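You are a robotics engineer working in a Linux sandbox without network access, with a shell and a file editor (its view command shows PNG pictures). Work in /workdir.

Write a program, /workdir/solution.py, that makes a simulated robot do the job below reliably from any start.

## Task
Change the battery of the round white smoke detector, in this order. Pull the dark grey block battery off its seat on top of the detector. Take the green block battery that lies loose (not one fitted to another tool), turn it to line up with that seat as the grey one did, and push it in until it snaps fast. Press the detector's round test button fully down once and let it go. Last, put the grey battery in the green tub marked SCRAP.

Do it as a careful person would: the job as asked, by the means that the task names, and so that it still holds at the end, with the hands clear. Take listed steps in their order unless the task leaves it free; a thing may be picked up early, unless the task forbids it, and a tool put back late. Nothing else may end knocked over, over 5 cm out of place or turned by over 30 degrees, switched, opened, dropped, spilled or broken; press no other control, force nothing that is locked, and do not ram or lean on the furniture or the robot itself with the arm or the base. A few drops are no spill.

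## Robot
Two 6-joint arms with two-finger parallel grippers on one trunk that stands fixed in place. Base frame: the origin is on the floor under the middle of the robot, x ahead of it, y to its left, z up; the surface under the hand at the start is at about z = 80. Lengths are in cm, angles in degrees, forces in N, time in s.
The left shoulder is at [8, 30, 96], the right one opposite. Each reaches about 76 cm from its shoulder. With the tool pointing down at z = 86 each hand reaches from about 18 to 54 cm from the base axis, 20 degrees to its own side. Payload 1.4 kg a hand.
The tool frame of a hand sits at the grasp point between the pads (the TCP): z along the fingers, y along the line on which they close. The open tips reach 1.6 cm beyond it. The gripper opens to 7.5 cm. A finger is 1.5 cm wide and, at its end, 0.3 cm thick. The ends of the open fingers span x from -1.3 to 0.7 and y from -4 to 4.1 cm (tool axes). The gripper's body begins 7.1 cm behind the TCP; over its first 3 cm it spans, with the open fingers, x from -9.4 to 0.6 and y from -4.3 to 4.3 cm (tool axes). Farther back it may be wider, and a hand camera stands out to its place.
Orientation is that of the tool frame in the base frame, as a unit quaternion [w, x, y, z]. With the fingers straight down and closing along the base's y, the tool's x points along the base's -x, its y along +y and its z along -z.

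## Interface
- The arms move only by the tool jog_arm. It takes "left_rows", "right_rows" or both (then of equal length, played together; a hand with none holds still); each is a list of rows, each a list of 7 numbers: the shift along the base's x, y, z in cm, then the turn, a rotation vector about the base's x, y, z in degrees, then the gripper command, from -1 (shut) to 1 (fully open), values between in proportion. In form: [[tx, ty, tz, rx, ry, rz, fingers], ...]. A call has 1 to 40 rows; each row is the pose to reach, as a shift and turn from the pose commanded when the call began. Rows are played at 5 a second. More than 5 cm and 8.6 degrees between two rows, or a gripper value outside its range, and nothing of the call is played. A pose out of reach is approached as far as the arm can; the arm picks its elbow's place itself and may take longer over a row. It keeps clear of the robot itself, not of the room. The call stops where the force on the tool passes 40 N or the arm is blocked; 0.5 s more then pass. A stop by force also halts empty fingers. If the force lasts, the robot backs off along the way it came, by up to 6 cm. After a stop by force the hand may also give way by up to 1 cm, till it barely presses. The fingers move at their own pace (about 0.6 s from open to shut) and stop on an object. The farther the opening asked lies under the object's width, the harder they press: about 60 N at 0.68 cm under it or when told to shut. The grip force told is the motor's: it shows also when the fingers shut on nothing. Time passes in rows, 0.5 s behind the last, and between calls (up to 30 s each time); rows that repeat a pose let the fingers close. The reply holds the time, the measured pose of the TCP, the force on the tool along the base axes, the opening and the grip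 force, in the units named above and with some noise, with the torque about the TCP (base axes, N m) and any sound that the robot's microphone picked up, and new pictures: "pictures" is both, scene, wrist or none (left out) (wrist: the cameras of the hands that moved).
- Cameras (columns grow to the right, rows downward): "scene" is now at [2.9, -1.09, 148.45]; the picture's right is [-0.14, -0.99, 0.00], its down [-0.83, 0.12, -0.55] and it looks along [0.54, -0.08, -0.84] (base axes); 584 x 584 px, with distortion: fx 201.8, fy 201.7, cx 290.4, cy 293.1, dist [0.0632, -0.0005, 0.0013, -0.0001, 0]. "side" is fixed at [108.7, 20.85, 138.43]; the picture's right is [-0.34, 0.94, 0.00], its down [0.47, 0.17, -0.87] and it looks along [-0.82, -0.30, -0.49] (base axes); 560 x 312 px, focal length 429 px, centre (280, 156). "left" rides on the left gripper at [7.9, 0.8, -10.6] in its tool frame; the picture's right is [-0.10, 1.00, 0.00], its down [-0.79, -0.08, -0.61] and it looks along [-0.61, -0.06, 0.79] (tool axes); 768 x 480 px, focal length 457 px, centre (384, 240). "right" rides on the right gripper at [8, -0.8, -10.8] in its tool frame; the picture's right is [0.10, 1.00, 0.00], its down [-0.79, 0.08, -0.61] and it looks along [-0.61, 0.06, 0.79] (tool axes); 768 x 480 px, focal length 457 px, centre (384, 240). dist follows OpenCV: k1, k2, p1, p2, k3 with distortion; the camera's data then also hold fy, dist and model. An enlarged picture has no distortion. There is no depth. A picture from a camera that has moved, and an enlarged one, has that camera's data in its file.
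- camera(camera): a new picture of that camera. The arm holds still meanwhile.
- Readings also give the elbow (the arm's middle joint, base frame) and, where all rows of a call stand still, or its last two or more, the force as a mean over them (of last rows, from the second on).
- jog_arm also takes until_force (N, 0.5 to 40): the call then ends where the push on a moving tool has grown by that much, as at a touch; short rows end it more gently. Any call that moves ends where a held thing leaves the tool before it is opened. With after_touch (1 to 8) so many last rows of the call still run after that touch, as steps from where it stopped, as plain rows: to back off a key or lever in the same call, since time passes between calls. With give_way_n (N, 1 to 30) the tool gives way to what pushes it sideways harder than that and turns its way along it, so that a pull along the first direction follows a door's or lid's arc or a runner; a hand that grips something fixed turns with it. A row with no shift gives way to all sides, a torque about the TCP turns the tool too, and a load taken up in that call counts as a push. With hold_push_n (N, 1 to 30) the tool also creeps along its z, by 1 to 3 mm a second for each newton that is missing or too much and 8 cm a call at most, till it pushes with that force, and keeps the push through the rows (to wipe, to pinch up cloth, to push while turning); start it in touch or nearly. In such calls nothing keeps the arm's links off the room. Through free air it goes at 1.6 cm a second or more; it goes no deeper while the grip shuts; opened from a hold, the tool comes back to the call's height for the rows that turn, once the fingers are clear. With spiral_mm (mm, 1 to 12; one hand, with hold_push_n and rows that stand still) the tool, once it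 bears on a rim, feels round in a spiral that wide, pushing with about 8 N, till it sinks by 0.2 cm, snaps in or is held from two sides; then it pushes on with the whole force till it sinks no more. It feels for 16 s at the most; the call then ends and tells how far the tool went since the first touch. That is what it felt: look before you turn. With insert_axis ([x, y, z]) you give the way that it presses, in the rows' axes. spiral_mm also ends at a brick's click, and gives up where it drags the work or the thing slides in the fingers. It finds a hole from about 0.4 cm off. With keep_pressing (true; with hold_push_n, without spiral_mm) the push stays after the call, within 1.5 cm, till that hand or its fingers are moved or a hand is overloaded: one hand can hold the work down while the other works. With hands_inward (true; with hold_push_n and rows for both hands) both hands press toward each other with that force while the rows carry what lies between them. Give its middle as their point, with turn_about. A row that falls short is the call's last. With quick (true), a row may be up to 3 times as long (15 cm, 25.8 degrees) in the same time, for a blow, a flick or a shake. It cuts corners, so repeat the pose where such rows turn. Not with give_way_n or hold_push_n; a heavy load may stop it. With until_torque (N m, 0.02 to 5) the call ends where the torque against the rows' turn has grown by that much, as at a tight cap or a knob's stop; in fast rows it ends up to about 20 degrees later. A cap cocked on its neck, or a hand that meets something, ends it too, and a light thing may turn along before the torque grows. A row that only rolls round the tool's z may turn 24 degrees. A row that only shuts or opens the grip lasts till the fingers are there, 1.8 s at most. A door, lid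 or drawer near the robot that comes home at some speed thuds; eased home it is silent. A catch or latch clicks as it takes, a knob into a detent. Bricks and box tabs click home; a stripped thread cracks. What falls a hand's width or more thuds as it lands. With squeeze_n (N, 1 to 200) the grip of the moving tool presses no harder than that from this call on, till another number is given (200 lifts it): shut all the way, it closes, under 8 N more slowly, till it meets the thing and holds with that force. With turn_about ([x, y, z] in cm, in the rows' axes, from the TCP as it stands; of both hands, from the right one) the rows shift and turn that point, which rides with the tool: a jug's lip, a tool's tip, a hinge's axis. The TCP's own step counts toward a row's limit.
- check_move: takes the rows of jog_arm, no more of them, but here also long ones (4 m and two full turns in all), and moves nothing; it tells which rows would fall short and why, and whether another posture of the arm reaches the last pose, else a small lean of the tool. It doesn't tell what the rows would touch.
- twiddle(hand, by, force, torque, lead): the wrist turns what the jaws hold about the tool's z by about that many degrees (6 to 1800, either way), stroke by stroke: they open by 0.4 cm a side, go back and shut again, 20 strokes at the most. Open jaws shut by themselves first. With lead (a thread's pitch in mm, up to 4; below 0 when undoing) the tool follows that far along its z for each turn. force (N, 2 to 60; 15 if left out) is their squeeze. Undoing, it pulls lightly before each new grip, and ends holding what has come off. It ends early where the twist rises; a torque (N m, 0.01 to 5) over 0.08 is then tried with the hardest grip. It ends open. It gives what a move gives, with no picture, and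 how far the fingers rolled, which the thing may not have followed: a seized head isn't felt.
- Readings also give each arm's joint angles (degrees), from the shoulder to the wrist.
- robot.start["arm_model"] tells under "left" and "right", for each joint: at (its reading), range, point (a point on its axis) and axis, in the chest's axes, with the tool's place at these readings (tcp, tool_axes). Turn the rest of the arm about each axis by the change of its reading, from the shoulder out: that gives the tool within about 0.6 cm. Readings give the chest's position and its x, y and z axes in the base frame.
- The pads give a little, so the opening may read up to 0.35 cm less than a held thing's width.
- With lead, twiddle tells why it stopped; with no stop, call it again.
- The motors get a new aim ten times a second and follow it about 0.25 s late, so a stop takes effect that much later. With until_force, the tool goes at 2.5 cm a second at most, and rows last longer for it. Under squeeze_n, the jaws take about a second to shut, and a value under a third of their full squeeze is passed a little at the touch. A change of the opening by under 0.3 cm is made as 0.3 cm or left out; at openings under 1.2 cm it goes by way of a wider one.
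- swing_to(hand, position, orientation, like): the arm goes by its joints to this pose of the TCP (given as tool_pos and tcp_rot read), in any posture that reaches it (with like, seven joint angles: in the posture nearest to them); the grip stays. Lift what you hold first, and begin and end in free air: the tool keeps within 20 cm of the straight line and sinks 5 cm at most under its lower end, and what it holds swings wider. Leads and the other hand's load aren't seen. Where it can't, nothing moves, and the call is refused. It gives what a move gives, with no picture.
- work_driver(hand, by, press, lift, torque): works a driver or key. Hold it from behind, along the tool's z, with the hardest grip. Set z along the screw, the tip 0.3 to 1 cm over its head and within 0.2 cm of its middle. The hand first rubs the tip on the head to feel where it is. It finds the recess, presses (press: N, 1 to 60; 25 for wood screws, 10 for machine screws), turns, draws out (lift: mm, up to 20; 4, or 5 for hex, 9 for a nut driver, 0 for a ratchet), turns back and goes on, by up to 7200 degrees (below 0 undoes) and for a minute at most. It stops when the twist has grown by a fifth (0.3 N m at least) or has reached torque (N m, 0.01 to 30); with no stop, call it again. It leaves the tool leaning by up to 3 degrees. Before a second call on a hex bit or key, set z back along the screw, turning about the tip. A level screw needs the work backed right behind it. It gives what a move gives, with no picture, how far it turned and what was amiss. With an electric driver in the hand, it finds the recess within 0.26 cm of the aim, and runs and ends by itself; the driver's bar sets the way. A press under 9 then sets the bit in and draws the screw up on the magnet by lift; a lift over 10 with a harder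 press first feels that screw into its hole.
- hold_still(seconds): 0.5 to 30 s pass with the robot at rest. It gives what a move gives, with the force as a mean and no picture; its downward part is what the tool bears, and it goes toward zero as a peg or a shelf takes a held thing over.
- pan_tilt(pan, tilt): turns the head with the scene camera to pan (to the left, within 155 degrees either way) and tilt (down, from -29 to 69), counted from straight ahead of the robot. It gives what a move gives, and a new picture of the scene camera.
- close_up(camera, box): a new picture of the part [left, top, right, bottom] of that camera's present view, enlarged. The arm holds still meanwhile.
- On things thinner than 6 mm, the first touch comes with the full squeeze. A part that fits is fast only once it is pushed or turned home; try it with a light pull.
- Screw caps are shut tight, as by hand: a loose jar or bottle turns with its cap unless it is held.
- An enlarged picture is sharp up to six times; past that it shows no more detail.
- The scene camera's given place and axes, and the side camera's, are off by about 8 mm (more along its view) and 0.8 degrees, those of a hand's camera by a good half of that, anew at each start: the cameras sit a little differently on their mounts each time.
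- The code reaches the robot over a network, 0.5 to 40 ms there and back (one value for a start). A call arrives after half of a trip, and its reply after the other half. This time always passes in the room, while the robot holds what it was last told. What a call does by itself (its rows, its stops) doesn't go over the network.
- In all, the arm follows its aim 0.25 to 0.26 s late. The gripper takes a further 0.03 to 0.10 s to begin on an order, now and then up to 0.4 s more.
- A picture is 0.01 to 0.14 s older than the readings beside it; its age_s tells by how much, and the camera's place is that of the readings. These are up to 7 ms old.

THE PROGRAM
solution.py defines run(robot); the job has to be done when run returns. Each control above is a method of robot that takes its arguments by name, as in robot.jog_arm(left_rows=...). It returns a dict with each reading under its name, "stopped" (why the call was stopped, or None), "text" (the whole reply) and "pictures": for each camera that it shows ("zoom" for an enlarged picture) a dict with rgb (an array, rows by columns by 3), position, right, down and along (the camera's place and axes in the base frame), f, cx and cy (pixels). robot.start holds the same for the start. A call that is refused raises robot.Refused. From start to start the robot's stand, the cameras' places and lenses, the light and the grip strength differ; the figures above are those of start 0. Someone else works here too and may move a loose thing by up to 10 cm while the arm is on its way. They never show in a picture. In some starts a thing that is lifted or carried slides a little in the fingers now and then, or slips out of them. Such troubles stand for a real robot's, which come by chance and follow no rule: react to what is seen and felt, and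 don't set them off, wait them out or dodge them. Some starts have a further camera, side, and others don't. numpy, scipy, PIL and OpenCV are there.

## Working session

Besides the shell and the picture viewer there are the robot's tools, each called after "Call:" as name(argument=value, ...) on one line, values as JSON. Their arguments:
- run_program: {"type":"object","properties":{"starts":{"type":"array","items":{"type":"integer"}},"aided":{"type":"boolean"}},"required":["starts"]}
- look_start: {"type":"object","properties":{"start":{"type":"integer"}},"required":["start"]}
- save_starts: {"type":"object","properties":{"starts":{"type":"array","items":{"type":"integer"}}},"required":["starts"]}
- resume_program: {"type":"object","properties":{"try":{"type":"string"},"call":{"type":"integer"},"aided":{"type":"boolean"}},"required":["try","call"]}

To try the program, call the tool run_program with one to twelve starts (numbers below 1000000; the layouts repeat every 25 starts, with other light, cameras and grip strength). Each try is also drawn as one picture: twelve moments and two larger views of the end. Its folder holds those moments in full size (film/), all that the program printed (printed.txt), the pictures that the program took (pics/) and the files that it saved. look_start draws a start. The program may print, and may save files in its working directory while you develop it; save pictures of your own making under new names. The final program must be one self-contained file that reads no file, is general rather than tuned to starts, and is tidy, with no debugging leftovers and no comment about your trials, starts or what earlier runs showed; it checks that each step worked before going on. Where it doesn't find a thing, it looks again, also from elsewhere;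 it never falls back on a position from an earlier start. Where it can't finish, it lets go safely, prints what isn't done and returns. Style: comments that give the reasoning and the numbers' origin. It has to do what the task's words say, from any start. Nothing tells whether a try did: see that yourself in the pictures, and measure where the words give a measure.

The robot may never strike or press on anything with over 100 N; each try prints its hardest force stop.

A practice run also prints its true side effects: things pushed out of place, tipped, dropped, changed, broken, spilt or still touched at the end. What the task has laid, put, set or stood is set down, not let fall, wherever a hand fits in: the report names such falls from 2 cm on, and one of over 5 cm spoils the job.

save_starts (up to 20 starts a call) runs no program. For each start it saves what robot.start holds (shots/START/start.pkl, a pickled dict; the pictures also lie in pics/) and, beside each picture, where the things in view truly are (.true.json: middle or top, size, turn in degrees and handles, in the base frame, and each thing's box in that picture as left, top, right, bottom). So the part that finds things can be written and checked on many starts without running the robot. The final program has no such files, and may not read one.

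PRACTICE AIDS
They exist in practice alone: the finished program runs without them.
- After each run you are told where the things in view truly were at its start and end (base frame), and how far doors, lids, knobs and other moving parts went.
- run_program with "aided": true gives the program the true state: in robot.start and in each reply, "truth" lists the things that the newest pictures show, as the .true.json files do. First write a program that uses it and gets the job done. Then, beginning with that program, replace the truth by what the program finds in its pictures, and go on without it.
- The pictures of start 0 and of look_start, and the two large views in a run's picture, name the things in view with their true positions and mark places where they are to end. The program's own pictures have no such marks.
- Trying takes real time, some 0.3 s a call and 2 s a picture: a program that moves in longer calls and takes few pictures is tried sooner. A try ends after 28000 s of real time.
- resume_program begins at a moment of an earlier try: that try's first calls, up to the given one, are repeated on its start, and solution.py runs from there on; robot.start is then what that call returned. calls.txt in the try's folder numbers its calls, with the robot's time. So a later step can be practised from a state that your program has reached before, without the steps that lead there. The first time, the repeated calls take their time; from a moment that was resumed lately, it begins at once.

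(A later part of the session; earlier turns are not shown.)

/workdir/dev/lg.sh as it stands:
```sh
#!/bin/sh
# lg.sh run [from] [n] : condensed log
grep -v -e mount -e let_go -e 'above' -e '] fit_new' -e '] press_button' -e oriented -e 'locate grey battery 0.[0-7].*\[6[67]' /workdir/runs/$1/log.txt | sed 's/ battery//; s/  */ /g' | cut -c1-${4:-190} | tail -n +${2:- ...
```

```bash
cd /workdir; cat dev/p2_arm.py
```

```text
# ---------------------------------------------------------------------------------------- arms

STIFFNESS = np.array([80, 80, 80, 10, 10, 10.0])         # N m a radian, from pushing on the bench
STICKING = np.array([0.25, 0.85, 0.6, 0.4, 0.4, 0.3])    # degrees of lag before a joint gives way
DOWN = np.diag([-1.0, 1.0, -1.0])                        # fingers down, closing along y
OPEN = 7.5
ELBOW, STRAIGHT = 2, 14.0                                # that joint, and its angle when stretched
STRETCH = 9.5         # an arm lets off when it is 12 cm from its aim; readings may be 2.5 cm off


class Setback(Exception):
    """A step went wrong; the scene has to be looked at anew before it is tried again."""


class Surprise(Setback):
    """A thing was seen to lie otherwise than planned for; it is enough to plan again."""


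class Link:
    """The robot, with its newest readings and what it has heard."""

    def __init__(self, robot):
        self.robot, self.readings, self.sounds = robot, robot.start, []

    def call(self, control, **arguments):
        try:
            reply = getattr(self.robot, control)(**arguments)
        except self.robot.Refused as refusal:
            raise Setback(f"{control} was refused: {refusal}") from None
        if "left_tool_pos" in reply:
            self.readings = reply
        self.sounds += re.findall(r"heard: (.*)", reply.get("text", ""))
        return reply

    def heard(self, sound):
        return any(sound in entry for entry in self.sounds)


class Head:
    """The head's camera, turned to the bench; its close-ups have no distortion."""

    def __init__(self, link):
        self.link = link
        self.whole = View.of(link.call("pan_tilt", pan=0, tilt=55)["pictures"]["scene"])

    def look(self, around):
        reply = self.link.call("close_up", camera="scene", box=self.whole.box_around(around))
        return View.of(reply["pictures"]["zoom"])


class Chain:
    """An arm's joints, after robot.start["arm_model"]."""

    def __init__(self, model, chest):
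        used = np.any(model["axis"], axis=1)
        self.axes, self.points, self.home, self.range = (
            np.array(model[key], float)[used] for key in ("axis", "point", "at", "range"))
        self.range[ELBOW, 0] = STRAIGHT + 8
        self.chest = chest
        self.tool = Pose(model["tcp"], turn(angles(np.transpose(model["tool_axes"]))))

    def forward(self, joints):
        """The tool's pose, and how it changes with each degree of each joint."""
        frame, axes, points = self.chest, [], []
        turns = turn(unit(self.axes) * (joints - self.home)[:, None])
        for axis, point, matrix in zip(self.axes, self.points, turns):
            axes.append(frame.R @ axis)
            points.append(frame.points(point))
            frame = frame @ Pose(point - matrix @ point, matrix)
        tool = frame @ self.tool
        return tool, np.c_[np.radians(np.cross(axes, tool.p - points)), axes].T

    def solve(self, pose):
        """Joint angles for a pose, whatever their limits; None if the arm is too short."""
        joints = self.home.copy()
        for _ in range(30):
            tool, effect = self.forward(joints)
            miss = pose - tool
            if np.abs(miss).max() < 1e-3:
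                return joints
            step = np.linalg.lstsq(effect, miss, rcond=None)[0]
            joints += step * min(1, 20 / np.abs(step).max())
        return None

    def elbow(self, pose):
        joints = self.solve(pose)
        return STRAIGHT if joints is None else joints[ELBOW]

    def wind_up(self, joints, push):
        """How far beyond these angles to aim for a downward push at the finger tips.

        The joints are springs of unequal strength, so aiming straight down would skid.
        """
        tool, effect = self.forward(joints)
        force = -push * UP
        load = np.r_[np.degrees(force) / 100, np.cross(TIP / 100 * tool.R[:, 2], force)]
        return np.degrees(effect.T @ load / STIFFNESS)


class Arm:
    """One arm. Its poses are in the head camera's frame, which the readings are corrected to."""

    def __init__(self, link, name):
        self.link, self.name, self.side = link, name, 1 if name == "left" else -1
        start = link.readings
        chest = Pose(start["chest position"], np.transpose(start["chest axes"]))
        self.chain = Chain(start["arm_model"][name], chest)
        self.aim = self.reading()              # the pose last commanded: rows count from it
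        self.opening = OPEN
        self.held, self.grasp = None, None     # a thing in the fingers, and its pose in the tool
        self.offset, self.twist = np.zeros(3), np.eye(3)       # from the readings to the truth
        self.aligned = False
        self.tried = []                        # tool poses that have not led to a grasp
        self.mount = Fit(Pose(), 0.0, 0.0)     # where the hand's camera sees its own tool
        self.whole = None                      # that camera's whole view, in the tool's axes
        self.take_in(start["pictures"][name])

    def reading(self):
        w, x, y, z = self.link.readings[self.name + "_tcp_rot"]
        return Pose(self.link.readings[self.name + "_tool_pos"],
                    Rotation.from_quat([x, y, z, w]).as_matrix())

    def pose(self):
        reading = self.reading()
        return Pose(reading.p + self.offset, self.twist @ reading.R)

    def as_read(self, pose):
        return Pose(pose.p - self.offset, self.twist.T @ pose.R)

    def width(self):
        return self.link.readings[self.name + "_width"]

    def load(self):
        return self.pose() @ self.grasp

    def holding(self, battery):
        """The tool's pose that has the held battery at this one."""
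        return battery @ self.grasp.inverse()

    def margin(self, pose, push=0.0, lift=0.0):
        """Degrees that the joints have to spare here, also when pushing down or lifted.

        Those of the elbow count only a quarter: the arm is unsteady well before it is straight.
        """
        joints, lifted = (self.chain.solve(self.as_read(pose.raised(up))) for up in (0, lift))
        if joints is None or lifted is None:
            return -np.inf
        used = np.array([joints, joints + self.chain.wind_up(joints, push), lifted])
        spare = np.minimum(used - self.chain.range[:, 0], self.chain.range[:, 1] - used)
        spare[:, ELBOW] /= 4
        return spare.min()

    # Moving

    def paced(self, step, pace):
        """The shares of a straight step that its rows reach: at most pace cm and 6 degrees apart.

        If a nearly straight elbow turns fast, the hand strays from its reading by several
        centimetres for a second or two. At 0.7 degrees a row it does not, however straight.
        """
        shares = np.linspace(0, 1, 17)
        elbow = np.array([self.chain.elbow(self.aim + share * step) for share in shares])
        allowed = np.interp(np.minimum(elbow[1:], elbow[:-1]), (25, 45, 70), (0.7, 2, 5))
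        even = max(np.linalg.norm(step[:3]) / pace, np.linalg.norm(step[3:]) / 6) * np.diff(shares)
        rows = np.r_[0, np.cumsum(np.maximum(even, np.abs(np.diff(elbow)) / allowed))]
        return np.interp(np.linspace(0, rows[-1], int(rows[-1]) + 2)[1:], rows, shares)

    def command(self, aim, pace=2.5, rest=1):
        """Jog straight to an aim, and repeat the last row to come to rest."""
        step = aim - self.aim
        path = [self.aim + share * step for share in self.paced(step, pace)] + rest * [aim]
        while path:
            leg, path = path[:40], path[40:]
            rows = [[*map(float, pose - self.aim), 2 * self.opening / OPEN - 1] for pose in leg]
            reply = self.link.call("jog_arm", **{self.name + "_rows": rows})
            # After a stop the robot aims at where it is; a row out of reach is its call's last.
            stopped, short = reply["stopped"], re.search(r"out of reach\D*(\d+)", reply["text"])
            self.aim = self.reading() if stopped else leg[int(short[1]) - 1 if short else -1]
            if self.held and self.width() < 1.2:               # a battery is 1.7 at its thinnest
                thing, self.held = self.held, None
                raise Setback(f"{thing.name} slipped out of the {self.name} hand")
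            if stopped:
                raise Setback(f"the {self.name} arm stopped: {stopped}")
            if short and not aim.is_near(self.aim, 2, 6):
                raise Setback(f"the {self.name} arm does not reach that far")

    def fingers(self, opening):
        self.opening = opening
        self.command(self.aim, rest=3)

    def go(self, pose, pace=2.5):
        """Move to a pose, aiming past it by the lag that friction and sag will leave.

        The present lag is kept, except that a joint which has to turn back is first relieved
        of it. Only 0.4 of its sticking is added, as more makes it overshoot.
        """
        target, now = self.as_read(pose), self.reading()
        joints = self.chain.solve(target)
        if joints is None:
            raise Setback(f"the {self.name} arm does not reach that far")
        effect = self.chain.forward(joints)[1]
        way, lag = np.linalg.solve(effect, np.c_[target - now, self.aim - now]).T
        lag = np.clip(lag, -2.2 * STICKING, 2.2 * STICKING)
        due = np.clip(way / (0.25 * STICKING), -1, 1)
        lag += due * np.maximum(0.4 * STICKING - np.sign(way) * lag, 0)
        self.command(target + effect @ lag, pace)

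    def via(self, pose, pace=2.5):
        """Go by a waypoint, drawn in toward the shoulder as far as the arm's reach demands."""
        inward = unit((self.chain.chest.points(self.chain.points[0]) - pose.p) * [1, 1, 0])
        nearer = (pose.shifted(step * inward) for step in range(12))
        self.go(next((near for near in nearer if self.margin(near) > 0), pose), pace)

    def settle(self, pose, within=0.1, pace=1.0):
        """Correct until the tool is this near sideways, and twice that in height."""
        for _ in range(6):
            self.go(pose, pace)
            miss = pose - self.pose()
            if (np.linalg.norm(miss[:2]) < within and abs(miss[2]) < 2 * within
                    and np.linalg.norm(miss[3:]) < 8 * within):
                return
        if np.linalg.norm(miss[:3]) > 0.8:
            raise Setback(f"the {self.name} hand does not get to its place")

    def touch_down(self, pose, doubt=0.0):
        """Lower the tool till it rests on something near this pose, with 2 to 3 N.

        The force reading is mostly friction at that level; but the arm gives about 3 mm a
        newton, so a touch shows plainly as a tool that no longer follows its aim.
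        """
        self.settle(pose.raised(doubt + 0.7), 0.15)
        self.go(pose.raised(doubt), 0.5)
        heights = [self.reading().p[2]]
        while len(heights) < 3 or heights[-3] - heights[-1] > 0.2:
            if self.pose().p[2] < pose.p[2] - 1.5:
                raise Setback(f"the {self.name} hand finds nothing to rest on")
            self.command(self.aim.raised(-0.35), rest=0)
            heights.append(self.reading().p[2])

    def push(self, anchor, force, pace=1.0):
        """Push down (or pull up, below 0) with so many newtons, from a reading at rest."""
        joints = self.chain.solve(anchor)
        if joints is None:
            raise Setback(f"the {self.name} arm is stretched too far")
        wind, rest = self.chain.wind_up(joints, force), self.chain.forward(joints)[0]
        stretch = np.linalg.norm(self.chain.forward(joints + wind)[0].p - rest.p)
        wind *= STRETCH / max(stretch, STRETCH)
        self.command(anchor + (self.chain.forward(joints + wind)[0] - rest), pace)

    # Seeing

    def look(self, around=None):
        """A view from the hand's camera: the whole one, or a close-up of these points."""
        if around is None:
            picture = self.link.call("camera", camera=self.name)["pictures"][self.name]
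            self.take_in(picture)
        else:
            box = self.whole.box_around(self.mount.pose.points(self.pose().local(around)))
            picture = self.link.call("close_up", camera=self.name, box=box)["pictures"]["zoom"]
        view = View.of(picture, self.pose() @ (self.reading() @ self.mount.pose).inverse())
        for side in (-1, 1):
            for part in (FINGER[1:], np.r_[FINGER[[0, 1, 5]], FINGER_ROOT]):
                view.hide(self.pose().points(finger_points(part, side, self.width())))
        view.hide(self.pose().points(RACKS))
        return view

    def take_in(self, picture):
        """The camera sits up to 1 cm off its given place; the open fingers show how."""
        self.whole = View.of(picture, self.reading().inverse())
        if self.width() > OPEN - 0.05 and self.mount.share < 0.95:
            sight = unit(self.whole.camera.p)
            guesses = [Pose(depth * sight) for depth in np.arange(-1.6, 1.7, 0.4)]
            fits = [refine(self.whole, FINGERS, start, (1, 1, 1, 0.4, 0.4, 0.4))
                    for start in search(self.whole, FINGERS, guesses, 1.6)[:2]]
            self.mount = best([self.mount, *fits])

    def look_past_load(self, around=None):
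        view = self.look(around)
        if self.held:
            view.hide(self.load().points(corners(BATTERY)))
        return view

    def see_load(self):
        """Find the held battery anew, as it can slide and pivot between the pads."""
        view = self.look(self.load().points(corners(BATTERY + 1.2)))
        view.camera = self.pose().inverse() @ view.camera
        fit = locate(view, self.held, self.grasp, (0.8, 0.1, 0.8, 1, 8, 1), 1.5)
        if fit.share < GOOD:
            raise Setback(f"{self.held.name} cannot be made out in the fingers")
        # By calibration against the detector, this fit lies 1 % too far along the line of sight.
        self.grasp = fit.pose.shifted(0.01 * (view.camera.p - fit.pose.p))

    def align(self, seen, known):
        """Correct the readings so that the detector, as seen, stands level where it is known."""
        in_tool = self.pose().inverse() @ seen
        self.twist = known.R @ seen.R.T @ self.twist
        self.offset = self.offset + known.p - (self.pose() @ in_tool).p
        self.aligned = True
```

```bash
cd /workdir; cat dev/exp_tubdrop.py; cat dev/scen.py | tail -60; ls runs/062_start83; wc -l runs/062_start8*/log.txt
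```

```text
import sys; sys.path.insert(0,'/workdir/dev')
import wrap, scen
from wrap import S
def run(robot): wrap.run(robot,lambda r: scen.tub_drops(S.Job(r),1))
            if not fresh: j.survey()
            return f()
        except S.Setback as e: S.print('setback:',e); fresh=isinstance(e,S.Surprise)
    S.print('GAVE UP'); return 'fail'
def grey(j,cases):
    for c in cases:
        S.print('--- placing',c)
        if retry(j,lambda: put(j,S.OLD,rel(j,*c)))=='fail': return
        j.survey(); S.print('--- TEST',c,wrap.tr('grey block battery'),'tub',wrap.tr('green offcut tub'))
        def test():
            j.take(j.right,S.OLD,lambda: j.way_to_take(j.right,S.OLD,j.scene[S.OLD])); j.move_aside(S.OLD)
        if retry(j,test)=='fail': return
        j.survey(); S.print('--- OK',wrap.tr('grey block battery'),'tub',wrap.tr('green offcut tub'),'det',wrap.tr('smoke detector'))
def orient(j,R):
    def turnings(thing,battery,tool):
        flat=S.squared(battery,S.UP); pivot=flat.R@battery.R.T@tool.R[:,1]
        for roll in (0,70,-70):
            for yaw in range(-150,151,15):
                t=S.Pose(R=S.turn(yaw*S.UP)@S.turn(roll*pivot)@flat.R); a,_,top=S.squared(t,S.UP).R.T
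                if abs(S.bearing(tool)+yaw)<120: yield .1*(abs(roll)+abs(yaw))+S.between(top,R[:,2])+1.2*S.between(a,R[:,0]),t
    j.turnings=turnings
    try:
        for _ in range(5):
            if np.linalg.norm(S.angles(j.scene[S.NEW].R@R.T))<20: return
            j.move_aside(S.NEW); j.survey()
    finally: del j.turnings
def drop(j,x,y,h,yaw=0):
    j.take(j.left,S.NEW,j.way_to_fit); p=S.level(j.scene[S.DETECTOR].p+(x,y,h+.85),yaw)
    j.carry(j.left,p); j.left.go(j.left.holding(p)); j.left.held=None; j.left.fingers(7.5)
def green(j,cases):
    G='green block battery'
    for c in cases:
        S.print('--- placing',c)
        if c is None: f=lambda:0
        elif c[0]=='R': f=lambda: orient(j,S.turn(np.array(c[1],float))@S.turn(np.array(c[2],float)))
        elif c[0]=='drop': f=lambda: drop(j,*c[1:])
        else: f=lambda: put(j,S.NEW,rel(j,*c))
        if c and retry(j,f)=='fail': return
        r=j.link.call('camera',camera='scene'); S.print('--- TEST',c,wrap.tr(G))
        def test():
            j.take(j.left,S.NEW,j.way_to_fit); S.print('--- HELD',wrap.tr(G))
            p=rel(j,-6,14,0); j.carry(j.left,p); j.set_down(j.left,p)
        if retry(j,test,8)=='fail': return
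        j.survey(); S.print('--- OK',wrap.tr(G),'det',wrap.tr('smoke detector'))
def pipes(j):
    r=j.link.call('camera',camera='scene'); T=r['truth']
    return sorted([(t['centre'],t['yaw']) for t in T if t['name']=='pipe offcut']),wrap.tr('green offcut tub')
def tub_drops(j,n):
    rng=np.random.default_rng(int(1000*j.right.reading().p.sum())); arm=j.right
    retry(j,j.take_off_old); j.snapped=j.pressed=True
    for k in range(n):
        s=rng.uniform(0,1); x,y=np.interp(s,(0,.8,1),(-2.6,1,3)),np.interp(s,(0,.8,1),(9.3,0,0))
        def fall():
            j.take(arm,S.OLD,lambda: j.way_to_take(arm,S.OLD,j.scene[S.OLD]))
            p=j.scene[S.SCRAP]@S.Pose((x,y,0),S.pitched(S.HANDY)@arm.grasp.R)
            j.carry(arm,p); arm.held=None; arm.fingers(4.5); arm.command(arm.aim.raised(2))
        if retry(j,fall)=='fail': return
        j.scrapped=False; j.retire(arm); P=pipes(j); S.print(f'--- DROPPED at {x:.1f} {y:.1f}',wrap.tr('grey block battery')); log('PIPES',P)
        if retry(j,j.scrap_old,8)=='fail': return
        j.retire(arm); P=pipes(j); S.print('--- OK',wrap.tr('grey block battery')); log('PIPES',P)
calls.txt
film
film.png
log.txt
o001.jpg
o002.jpg
o003.jpg
o004.jpg
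o005.jpg
o006.jpg
o007.jpg
o008.jpg
o009.jpg
o010.jpg
o011.jpg
o012.jpg
o013.jpg
o014.jpg
o015.jpg
o016.jpg
o017.jpg
o018.jpg
o019.jpg
o020.jpg
o021.jpg
o022.jpg
o023.jpg
o024.jpg
o025.jpg
o026.jpg
o027.jpg
o028.jpg
o029.jpg
o030.jpg
o031.jpg
o032.jpg
o033.jpg
o034.jpg
o035.jpg
o036.jpg
o037.jpg
o038.jpg
o039.jpg
o040.jpg
o041.jpg
o042.jpg
o043.jpg
o044.jpg
o045.jpg
o046.jpg
o047.jpg
o048.jpg
o049.jpg
o050.jpg
o051.jpg
o052.jpg
o053.jpg
o054.jpg
o055.jpg
o056.jpg
o057.jpg
o058.jpg
o059.jpg
o060.jpg
o061.jpg
o062.jpg
o063.jpg
o064.jpg
o065.jpg
o066.jpg
o067.jpg
o068.jpg
o069.jpg
o070.jpg
o071.jpg
o072.jpg
o073.jpg
o074.jpg
o075.jpg
o076.jpg
o077.jpg
o078.jpg
o079.jpg
o080.jpg
o081.jpg
o082.jpg
o083.jpg
o084.jpg
o085.jpg
o086.jpg
o087.jpg
o088.jpg
o089.jpg
o090.jpg
o091.jpg
o092.jpg
o093.jpg
o094.jpg
o095.jpg
o096.jpg
o097.jpg
o098.jpg
o099.jpg
o100.jpg
o101.jpg
o102.jpg
o103.jpg
o104.jpg
o105.jpg
o106.jpg
o107.jpg
o108.jpg
o109.jpg
o110.jpg
o111.jpg
o112.jpg
o113.jpg
o114.jpg
o115.jpg
o116.jpg
o117.jpg
o118.jpg
o119.jpg
o120.jpg
o121.jpg
o122.jpg
o123.jpg
o124.jpg
o125.jpg
o126.jpg
o127.jpg
o128.jpg
o129.jpg
o130.jpg
o131.jpg
o132.jpg
o133.jpg
o134.jpg
o135.jpg
o136.jpg
o137.jpg
o138.jpg
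o139.jpg
o140.jpg
o141.jpg
o142.jpg
o143.jpg
o144.jpg
o145.jpg
o146.jpg
o147.jpg
o148.jpg
o149.jpg
o150.jpg
o151.jpg
o152.jpg
o153.jpg
o154.jpg
o155.jpg
o156.jpg
o157.jpg
o158.jpg
o159.jpg
o160.jpg
o161.jpg
o162.jpg
o163.jpg
o164.jpg
o165.jpg
o166.jpg
o167.jpg
o168.jpg
o169.jpg
o170.jpg
o171.jpg
o172.jpg
o173.jpg
o174.jpg
o175.jpg
o176.jpg
o177.jpg
o178.jpg
o179.jpg
pics
printed.txt
solution.py
   163 runs/062_start82/log.txt
   369 runs/062_start83/log.txt
   492 runs/062_start84/log.txt
   126 runs/062_start85/log.txt
   421 runs/062_start86/log.txt
   171 runs/062_start87/log.txt
   213 runs/062_start88/log.txt
   256 runs/062_start89/log.txt
  2211 total
```

```bash
cd /workdir; grep -n "DROPPED" runs/062_start8*/log.txt | cut -c1-220; sh dev/lg.sh 062_start83 1 400 175 | sed -n '/DROPPED/,$p' | head -130
```

```text
runs/062_start82/log.txt:63:[72 t99] >> --- DROPPED at -0.6 4.1 [51.1, -19.3, 82.7] y13.0 t0
runs/062_start83/log.txt:64:[81 t108] >> --- DROPPED at 1.7 0.0 [56.9, -25.4, 81.7] y92.0 t90
runs/062_start84/log.txt:63:[74 t101] >> --- DROPPED at -1.7 7.0 [50.6, -19.7, 81.7] y0.0 t90
runs/062_start85/log.txt:65:[76 t102] >> --- DROPPED at 0.8 0.5 [47.2, -24.3, 81.7] y-27.0 t90
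runs/062_start86/log.txt:65:[73 t100] >> --- DROPPED at 2.9 0.0 [56.7, -30.1, 81.2] y81.0 t0
runs/062_start87/log.txt:63:[75 t104] >> --- DROPPED at -1.5 6.4 [47.9, -12.9, 82.2] y-14.0 t25
runs/062_start88/log.txt:66:[77 t113] >> --- DROPPED at 0.5 1.3 [49.8, -30.6, 81.8] y-65.0 t150
runs/062_start89/log.txt:65:[73 t97] >> --- DROPPED at 0.9 0.1 [51.7, -25.1, 82.8] y170.0 t119
[81 t108] >> --- DROPPED at 1.7 0.0 [56.9, -25.4, 81.7] y92.0 t90
PIPES ([([49.2, -21.0, 81.1], -80.0), ([49.2, -14.0, 81.2], -90.0), ([51.1, -21.5, 81.1], -72.0), ([52.2, -13.9, 81.2], -72.0), ([55.2, -13.9, 81.2], -54.0)], '[52.0, -18.0, 8
[81 t108] survey []
[86 t108] locate grey 0.67/1.00 [68.22 21.66 80.63] [4.2 1.9 2. ] d [ 0.7 -0.2 0.8 4.2 1.9 -0. ] | true [56.9, -25.4, 81.7] y92.0 t90 o019
[87 t108] locate grey 0.79/1.00 [ 31.79 -11.32 81.85] [-10.3 -1.5 -92.5] d [ 0.1 -0.1 -0.3 -7.4 5.5 -3.4] | true [56.9, -25.4, 81.7] y92.0 t90 o021
[88 t108] locate grey 0.67/1.00 [ 31.35 -27.8 81.32] [ 0.2 -2.5 2.6] d [ 0. -0. -0. 0.2 -2.4 1. ] | true [56.9, -25.4, 81.7] y92.0 t90 o023
[89 t108] locate grey 0.84/1.00 [ 30.13 -19.56 77.97] [ 0. 90.2 1.5] d [ 0.3 -0.2 -0.7 0.8 0.3 -0.4] | true [56.9, -25.4, 81.7] y92.0 t90 o025
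[90 t108] locate grey 0.77/1.00 [61.5 20.12 83.52] [ 2.7 87.9 -2.1] d [-0.3 -0.1 0.3 0.4 -1.9 -0.7] | true [56.9, -25.4, 81.7] y92.0 t90 o027
[90 t108] peer_into_tub []
[92 t120] locate scrap tub 1.00/0.42 [ 50.68 -18.75 82.78] [0.1 1.2 2.5] d [-0.6 -0.6 -0.7 0.1 1.2 1.3] | true [52.0, -18.0, 83.5] y-90.0 t0 o029
[92 t120] align right [-1.48 -1.28 0.09] [0.8 1.3 0.4]
[92 t120] locate grey 0.88/1.00 [ 56.05 -26.07 81.67] [ 4.8 91.5 0.6] d [-0. 0.3 0.5 3.7 0.8 -2. ] | true [56.9, -25.4, 81.7] y92.0 t90 o030
[92 t120] locate grey 0.97/1.00 [ 56.07 -26.69 81.08] [ 68.2 -63.9 -67.1] d [ 0. -0.1 -0.2 0. 2.8 5.1] | true [56.9, -25.4, 81.7] y92.0 t90 o031
[92 t120] locate grey 0.97/1.00 [ 55.99 -26.5 81.31] [ 69.2 -63.6 -67.6] d [-0.1 0.1 0. 0.7 2.5 -4.8] | true [56.9, -25.4, 81.7] y92.0 t90 o032
[92 t120] locate grey 0.83/1.00 [ 56.07 -26.12 81.6 ] [ 5.6 91.6 0.2] d [-0.1 0.2 0.5 4.1 0.8 7.1] | true [56.9, -25.4, 81.7] y92.0 t90 o033
[92 t120] find_in_tub True [ 55.95 -26.25 81.6 ] [56.9, -25.4, 81.7] y92.0 t90
[93 t125] parklag right 0.16
[94 t125] scrap_old []
[94 t125] take ['right', 'the grey', <function Job.scrap_old.<locals>.<lambda> at 0x7fc818421580>]
[94 t125] move_aside ['the grey']
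[94 t125] drag_clear ['the grey']
[94 t125] drag_plan right -40.0 25.0 [-4.33 2.5 0. ]
[96 t130] locate grey 1.00/0.99 [ 55.4 -26.76 82.03] [ 69.9 -66.9 -65.9] d [-0.5 -0.5 0.4 -1.2 0.3 -0.8] | true [56.9, -25.4, 81.7] y92.0 t90 o035
[97 t132] settle r [0.2] [ 55.52 -26.84 92.14] err [-0.02 0.03 0.09 -0.42 -0.08 0.09] F [-6.6, -1.6, -1.4] w 0.0
[100 t136] settle r [0.15] [ 55.41 -26.82 85.41] err [-0.13 0.05 -0.14 -0.05 0.29 0.14] F [-7.6, -0.7, -0.1] w 0.0
[105 t141] touch_down r [] [ 56.04 -27.04 84.91] err [ 0.5 -0.17 0.36 -0.51 -1.34 -0.47] F [0.1, 2.2, 9.8] w 0.0
[106 t142] push r [5.0] [ 55.99 -26.94 84.96] err [-0.05 0.1 0.05 0.13 0.1 0.16] F [0.5, -0.6, 6.1] w 0.0
[107 t145] push r [5.0, 0.5] [ 48.86 -24.11 83.02] err [-1.12 -0.57 -1.89 -0.77 3.67 -0.04] F [4.7, -0.2, -0.4] w 0.0
[108 t146] push r [0] [ 48.9 -24.22 83.01] err [ 0.04 -0.11 -0.01 -0.14 -0.07 -0.01] F [-2.0, -0.3, -0.4] w 0.0
[108 t146] survey []
[110 t150] parklag right 0.53
[116 t150] locate grey 0.79/1.00 [ 31.79 -11.32 81.84] [-10.2 -1.4 -92.4] d [ 0.1 -0.1 -0.3 -7.3 5.5 -3.4] | true [56.4, -25.2, 81.2] y92.0 t180 o040
[117 t150] locate grey 0.85/1.00 [ 30.21 -19.63 78.11] [-1.3 86.2 -2.5] d [ 0.4 -0.3 -0.8 -2.6 -3.7 -2.4] | true [56.4, -25.2, 81.2] y92.0 t180 o042
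[118 t150] locate grey 0.87/1.00 [ 32.45 -28.07 81.28] [-12.9 81.1 -22.8] d [ 3.1 0.9 0.5 -23.4 -6.4 -5.4] | true [56.4, -25.2, 81.2] y92.0 t180 o044
[119 t150] locate grey 0.72/1.00 [ 28.9 -28.14 82.76] [ 67.5 -68.5 -69.1] d [-0.2 0.2 0.5 -1. 1.5 1.3] | true [56.4, -25.2, 81.2] y92.0 t180 o046
[119 t150] peer_into_tub []
[121 t161] locate scrap tub 1.00/0.38 [ 51.06 -19.04 83.5 ] [-0.2 0.5 4.3] d [-0.7 -0.6 0. -0.2 0.5 1.3] | true [52.4, -18.3, 83.5] y-88.0 t0 o048
[121 t161] align right [-1.56 -1.31 0.12] [1. 0.9 0.4]
[121 t161] locate grey 0.96/1.00 [ 55.27 -25.51 81.84] [ 4.5 2.4 -84.9] d [-0.1 0.4 0.5 5.3 -1.3 -4.6] | true [56.4, -25.2, 81.2] y92.0 t180 o049
[121 t161] locate grey 0.97/1.00 [ 55.27 -25.53 81.82] [ 4.2 2.6 -85.1] d [-0. 0.5 0.5 5.1 -1.5 5.4] | true [56.4, -25.2, 81.2] y92.0 t180 o050
[121 t161] locate grey 0.79/1.00 [ 55.32 -25.48 81.65] [ 69.5 74.5 -57.9] d [-0.1 0.4 0.4 6.5 -3.9 8.1] | true [56.4, -25.2, 81.2] y92.0 t180 o051
[121 t161] locate grey 0.77/1.00 [ 55.31 -25.49 81.65] [-71.5 58.7 74.6] d [-0.1 0.4 0.4 6.3 -4.3 17.5] | true [56.4, -25.2, 81.2] y92.0 t180 o052
[121 t161] find_in_tub True [ 55.4 -26.08 81.15] [56.4, -25.2, 81.2] y92.0 t180
[122 t167] parklag right 0.21
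[123 t167] move_aside ['the grey']
[123 t167] drag_clear ['the grey']
[123 t167] drag_plan right -20.0 25.0 [-4.33 2.5 0. ]
[125 t170] locate grey 1.00/1.00 [ 55.06 -26.61 81.54] [ -1.2 -1.1 -86.2] d [-0.3 -0.5 0.4 -1.4 0. -1.1] | true [56.4, -25.2, 81.2] y92.0 t180 o054
[126 t172] settle r [0.2] [ 55.27 -26.7 91.17] err [ 0.08 -0.05 0.02 -0.21 -0.23 -0.14] F [-5.7, -0.7, -0.4] w 0.0
[127 t174] settle r [0.15] [ 55.09 -26.68 84.59] err [-0.1 -0.03 -0.06 0. 0.12 0.27] F [-0.1, -0.1, 2.2] w 0.0
[130 t176] touch_down r [] [ 55.14 -26.63 84.09] err [-0.05 0.02 0.44 0.14 -0.04 0.06] F [-1.1, 0.0, 6.0] w 0.0
[131 t178] push r [5.0] [ 55.11 -26.62 84.05] err [-0.03 0.01 -0.04 0.04 -0.12 0.25] F [5.6, 1.4, 6.4] w 0.0
[132 t181] push r [5.0, 0.5] [ 50.08 -23.74 84.14] err [ 1. -0.61 0.05 -0.5 -1.49 -0.53] F [7.6, 0.2, 5.0] w 0.0
[133 t183] push r [0] [ 50.14 -23.95 84.26] err [ 0.06 -0.21 0.12 -0.34 -0.31 -0.3 ] F [-3.0, -1.4, -0.4] w 0.0
[133 t183] survey []
[135 t187] parklag right 0.19
[139 t187] locate grey 0.86/1.00 [ 50.35 -22.51 82.29] [ 1.9 2.6 82.2] d [-0.1 0. 0.1 -0.2 3.2 0.3] | true [51.6, -22.7, 81.2] y81.0 t180 o057
[141 t187] locate grey 0.79/1.00 [ 31.79 -11.31 81.85] [-10.1 -1.2 -92.3] d [ 0.1 -0.1 -0.3 -7.1 5.6 -3.3] | true [51.6, -22.7, 81.2] y81.0 t180 o060
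[142 t187] locate grey 0.67/1.00 [ 33.11 -27.48 79.69] [ 3.6 -1.1 -87.7] d [ 0.1 -0.1 -0.2 1.6 -2.9 0.9] | true [51.6, -22.7, 81.2] y81.0 t180 o062
[143 t187] locate grey 0.84/1.00 [ 30.11 -19.56 78.16] [-1.5 88.4 0.5] d [ 0.3 -0.2 -0.7 -0.7 -1.4 -0.5] | true [51.6, -22.7, 81.2] y81.0 t180 o064
[144 t187] locate grey 0.78/1.00 [61.51 20.12 83.52] [ 2.9 87.8 -2.2] d [-0.3 -0.1 0.3 0.4 -1.9 -0.5] | true [51.6, -22.7, 81.2] y81.0 t180 o066
[144 t187] peer_into_tub []
[146 t197] locate scrap tub 1.00/0.44 [ 47.69 -15.97 83.52] [-0. -0.2 -6.5] d [-0.6 -0.5 0. -0.1 -0.2 1.3] | true [49.0, -15.2, 83.5] y-99.0 t0 o068
[146 t197] align right [-1.52 -1.32 0.1 ] [1. 1.1 0.4]
[146 t197] locate grey 0.95/1.00 [ 50.56 -22.99 81.92] [ 4.4 -6.3 83.7] d [-0.1 1. 0.3 8.2 -2.2 4.3] | true [51.6, -22.7, 81.2] y81.0 t180 o069
[146 t197] locate grey 0.95/1.00 [ 50.56 -22.99 81.92] [ 6.5 4.5 -96. ] d [-0.2 0.5 0.7 7.4 -1.6 -5.8] | true [51.6, -22.7, 81.2] y81.0 t180 o070
[146 t197] locate grey 0.90/1.00 [ 50.61 -23.85 81.43] [ 10. -18.1 84.3] d [ 0.1 0.2 -0.3 18.6 -8.7 15.8] | true [51.6, -22.7, 81.2] y81.0 t180 o071
[146 t197] locate grey 0.75/1.00 [ 50.64 -23.53 81.59] [93.6 76.4 59.6] d [ 0. 0.6 -0.2 13.9 19.6 14.5] | true [51.6, -22.7, 81.2] y81.0 t180 o072
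[146 t197] find_in_tub True [ 50.66 -23.65 81.15] [51.6, -22.7, 81.2] y81.0 t180
[147 t202] parklag right 0.16
[148 t202] move_aside ['the grey']
[148 t202] drag_clear ['the grey']
[148 t202] drag_plan right -40.0 25.0 [-2.5 4.33 0. ]
[150 t205] locate grey 0.89/1.00 [ 50.27 -24.07 81.5 ] [-0.6 0.1 83.7] d [-0.4 -0.4 0.4 -0.5 -0.3 -0.1] | true [51.6, -22.7, 81.2] y81.0 t180 o074
[151 t207] settle r [0.2] [ 50.51 -24.16 91.32] err [ 0.15 -0.03 0.17 -0.37 -0.26 0.04] F [-4.8, -0.8, -1.7] w 0.0
[153 t210] settle r [0.15] [ 50.44 -24.12 84.63] err [ 0.08 0.01 -0.02 0.22 -0.35 0.04] F [-0.5, 0.6, 1.5] w 0.0
[156 t213] touch_down r [] [ 50.43 -24.03 84.08] err [ 0.07 0.1 0.43 0.14 -0.18 0.15] F [1.6, 1.4, 6.8] w 0.0
[157 t214] push r [5.0] [ 50.39 -23.99 84.09] err [-0.04 0.04 0.01 0.18 0.17 0.01] F [0.9, 0.9, 5.8] w 0.0
[158 t218] push r [5.0, 0.5] [ 47.84 -18.79 84.17] err [ 0.91 -0.82 0.09 -1.29 -1.63 -0.82] F [4.7, 0.5, 4.7] w 0.0
[159 t219] push r [0] [ 47.93 -19. 84.27] err [ 0.09 -0.21 0.1 -0.33 -0.26 -0.06] F [-2.5, -0.7, 0.9] w 0.0
[159 t219] survey []
[161 t223] parklag right 0.5
[166 t223] locate grey 0.83/1.00 [ 46.76 -17.36 84.07] [-0.2 -1.9 83. ] d [-0.3 0.1 0.4 1. -1.3 0.8] | true [49.2, -18.0, 81.2] y81.0 t180 o078
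[167 t223] locate grey 0.65/1.00 [68.32 21.71 80.51] [5.1 2.1 2. ] d [ 0.8 -0.2 0.8 5.2 2.1 -0.2] | true [49.2, -18.0, 81.2] y81.0 t180 o080
[168 t223] locate grey 0.79/1.00 [ 31.78 -11.32 81.85] [-10.3 -1.5 -92.5] d [ 0.1 -0.1 -0.3 -7.4 5.4 -3.4] | true [49.2, -18.0, 81.2] y81.0 t180 o082
[169 t223] locate grey 0.68/1.00 [ 33.22 -27.58 79.47] [ 4.3 -0.7 -87.3] d [ 0.1 -0.1 -0.1 2.3 -3.1 1. ] | true [49.2, -18.0, 81.2] y81.0 t180 o084
[170 t223] locate grey 0.83/1.00 [ 30.25 -19.67 78.02] [-1.6 85.7 -3. ] d [ 0.4 -0.3 -0.6 -3.1 -4.2 -1.9] | true [49.2, -18.0, 81.2] y81.0 t180 o086
[171 t223] peer_into_tub []
[173 t234] locate scrap tub 1.00/0.48 [ 45.25 -11.27 83.53] [-0.2 -0.1 -6.4] d [-0.6 -0.4 0. -0.2 -0.1 1.4] | true [46.7, -10.6, 83.5] y-99.0 t0 o089
[173 t234] align right [-1.5 -1.36 0.1 ] [1.3 1.2 0.4]
[173 t234] locate grey 0.94/1.00 [ 48.13 -18.95 81.43] [ 10.1 -18. 89.6] d [-0.2 0.2 0.5 17.3 -7.2 10.7] | true [49.2, -18.0, 81.2] y81.0 t180 o090
[173 t234] locate grey 0.94/1.00 [ 48.13 -18.94 81.43] [ 18. 10.1 -88.5] d [-0.3 0.1 0.6 17.5 -5.6 0.7] | true [49.2, -18.0, 81.2] y81.0 t180 o091
[173 t234] locate grey 0.94/1.00 [ 48.14 -18.95 81.42] [ 10.1 -18. 89.6] d [-0.3 0.2 0.5 16.6 -8.6 20.3] | true [49.2, -18.0, 81.2] y81.0 t180 o092
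[173 t234] locate grey 0.77/0.92 [ 47.97 -18.88 81.75] [90.4 78.2 60.1] d [-0.2 0.6 0.6 8.3 19.2 6.7] | true [49.2, -18.0, 81.2] y81.0 t180 o093
[173 t234] find_in_tub True [ 48.24 -19.16 81.15] [49.2, -18.0, 81.2] y81.0 t180
[174 t238] parklag right 0.26
[175 t238] move_aside ['the grey']
[175 t238] drag_clear ['the grey']
[175 t238] drag_plan right -40.0 25.0 [-2.5 4.33 0. ]
[177 t242] locate grey 0.87/1.00 [ 47.99 -19.33 81.48] [ 0. -1.1 84.4] d [-0.3 -0.2 0.3 0.7 -0.7 -6.1] | true [49.2, -18.0, 81.2] y81.0 t180 o095
[178 t244] settle r [0.2] [ 48.19 -19.32 91.22] err [ 0.12 0.07 0.07 -0.25 -0.09 0.02] F [-4.7, -1.9, -2.0] w 0.0
[180 t247] settle r [0.15] [ 48. -19.36 84.45] err [-0.07 0.03 -0.2 0.08 0.17 0.08] F [1.1, 0.3, 1.6] w 0.0
[183 t249] touch_down r [] [ 48.07 -19.35 84.14] err [-0. 0.04 0.49 0.08 0.17 0.08] F [-1.4, 0.0, 4.9] w 0.0
[184 t250] push r [5.0] [ 48.01 -19.3 84.13] err [-0.06 0.05 -0.01 0.1 -0.04 0.02] F [0.7, 0.1, 4.9] w 0.0
[185 t254] push r [5.0, 0.5] [ 45.47 -14.2 84.23] err [ 0.9 -0.91 0.09 -1.45 -1.42 -0.84] F [4.4, -0.5, 4.9] w 0.0
[186 t256] push r [0] [ 45.64 -14.34 84.41] err [ 0.17 -0.14 0.18 -0.23 -0.3 -0.03] F [3.5, 1.6, 0.6] w 0.0
[186 t256] survey []
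[188 t260] parklag right 0.29
[193 t260] locate grey 0.95/0.38 [ 44.25 -17.76 80.81] [-7.8 1.4 -8.3] d [ 0. -0.1 0. -7.6 1.9 -0.1] | true [46.9, -13.4, 81.2] y81.0 t180 o099
[194 t260] locate grey 0.78/1.00 [61.96 20.28 83.04] [ 5.7 88.8 -5. ] d [-0.5 -0.2 0.5 0.3 -0.9 -2.6] | true [46.9, -13.4, 81.2] y81.0 t180 o101
[195 t260] locate grey 0.84/1.00 [ 31.23 -12.09 83.08] [ -5.7 84.4 -10.5] d [ 2. 1.6 1.9 -11.2 -3.3 15.6] | true [46.9, -13.4, 81.2] y81.0 t180 o103
[196 t260] locate grey 0.84/1.00 [ 30.04 -19.5 78.41] [-4.4 87.1 1.6] d [ 0.2 -0.2 -0.4 -1.9 -2.8 2.2] | true [46.9, -13.4, 81.2] y81.0 t180 o105
[197 t260] locate grey 0.68/1.00 [ 33.2 -27.57 79.5 ] [ 3.4 -0.7 -87.6] d [ 0.1 -0.1 -0.2 1.7 -2.5 0.7] | true [46.9, -13.4, 81.2] y81.0 t180 o107
[198 t260] peer_into_tub []
[200 t271] locate scrap tub 1.00/0.49 [43.08 -6.88 83.55] [ 0.5 -0.2 -6.8] d [-0.5 -0.2 0. 0.5 -0.2 1.4] | true [44.5, -6.4, 83.5] y-99.0 t0 o110
[200 t271] align right [-1.46 -1.27 0.01] [0.8 1.5 0.4]
[200 t271] locate grey 0.92/1.00 [ 45.84 -14.43 81.21] [ 8.9 -16.9 89. ] d [-0.2 0.1 0.4 15.4 -7. 9.6] | true [46.9, -13.4, 81.2] y81.0 t180 o111
[200 t271] locate grey 0.92/1.00 [ 45.83 -14.41 81.23] [ 17.1 8.9 -89.4] d [-0.3 0.1 0.4 15.9 -5.6 -0.2] | true [46.9, -13.4, 81.2] y81.0 t180 o112
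[200 t271] locate grey 0.92/1.00 [ 45.85 -14.44 81.2 ] [ 8.9 -16.8 88.8] d [-0.2 0.1 0.4 14.8 -8.3 19.4] | true [46.9, -13.4, 81.2] y81.0 t180 o113
[200 t271] locate grey 0.92/1.00 [ 45.85 -14.44 81.19] [ 8.9 -16.7 88.7] d [-0.5 0.1 0.3 14.1 -9.2 28.9] | true [46.9, -13.4, 81.2] y81.0 t180 o114
[200 t271] find_in_tub True [ 45.86 -14.47 81.15] [46.9, -13.4, 81.2] y81.0 t180
[201 t277] parklag right 0.41
[202 t277] move_aside ['the grey']
[202 t277] drag_clear ['the grey']
[202 t277] drag_plan right -20.0 25.0 [-2.5 4.33 0. ]
[204 t280] locate grey 1.00/1.00 [ 45.73 -14.57 81.45] [ 0.8 -0.1 83.9] d [-0.1 -0.1 0.3 0.6 0.4 -5.8] | true [46.9, -13.4, 81.2] y81.0 t180 o116
[205 t282] settle r [0.2] [ 45.85 -14.57 91.27] err [ 0.04 0.01 0.13 -0.4 -0.03 -0.12] F [-4.4, -1.4, -1.9] w 0.0
[207 t285] settle r [0.15] [ 45.77 -14.61 84.42] err [-0.04 -0.03 -0.22 0.18 0.01 0.01] F [-1.9, -0.5, 0.5] w 0.0
[210 t288] touch_down r [] [ 45.89 -14.45 84.13] err [ 0.08 0.13 0.49 0.41 -0.51 0.18] F [1.4, 0.8, 5.6] w 0.0
[211 t289] push r [5.0] [ 45.84 -14.44 84.1 ] err [-0.05 0.01 -0.03 0.15 0.23 0.04] F [-0.4, 0.1, 4.8] w 0.0
```

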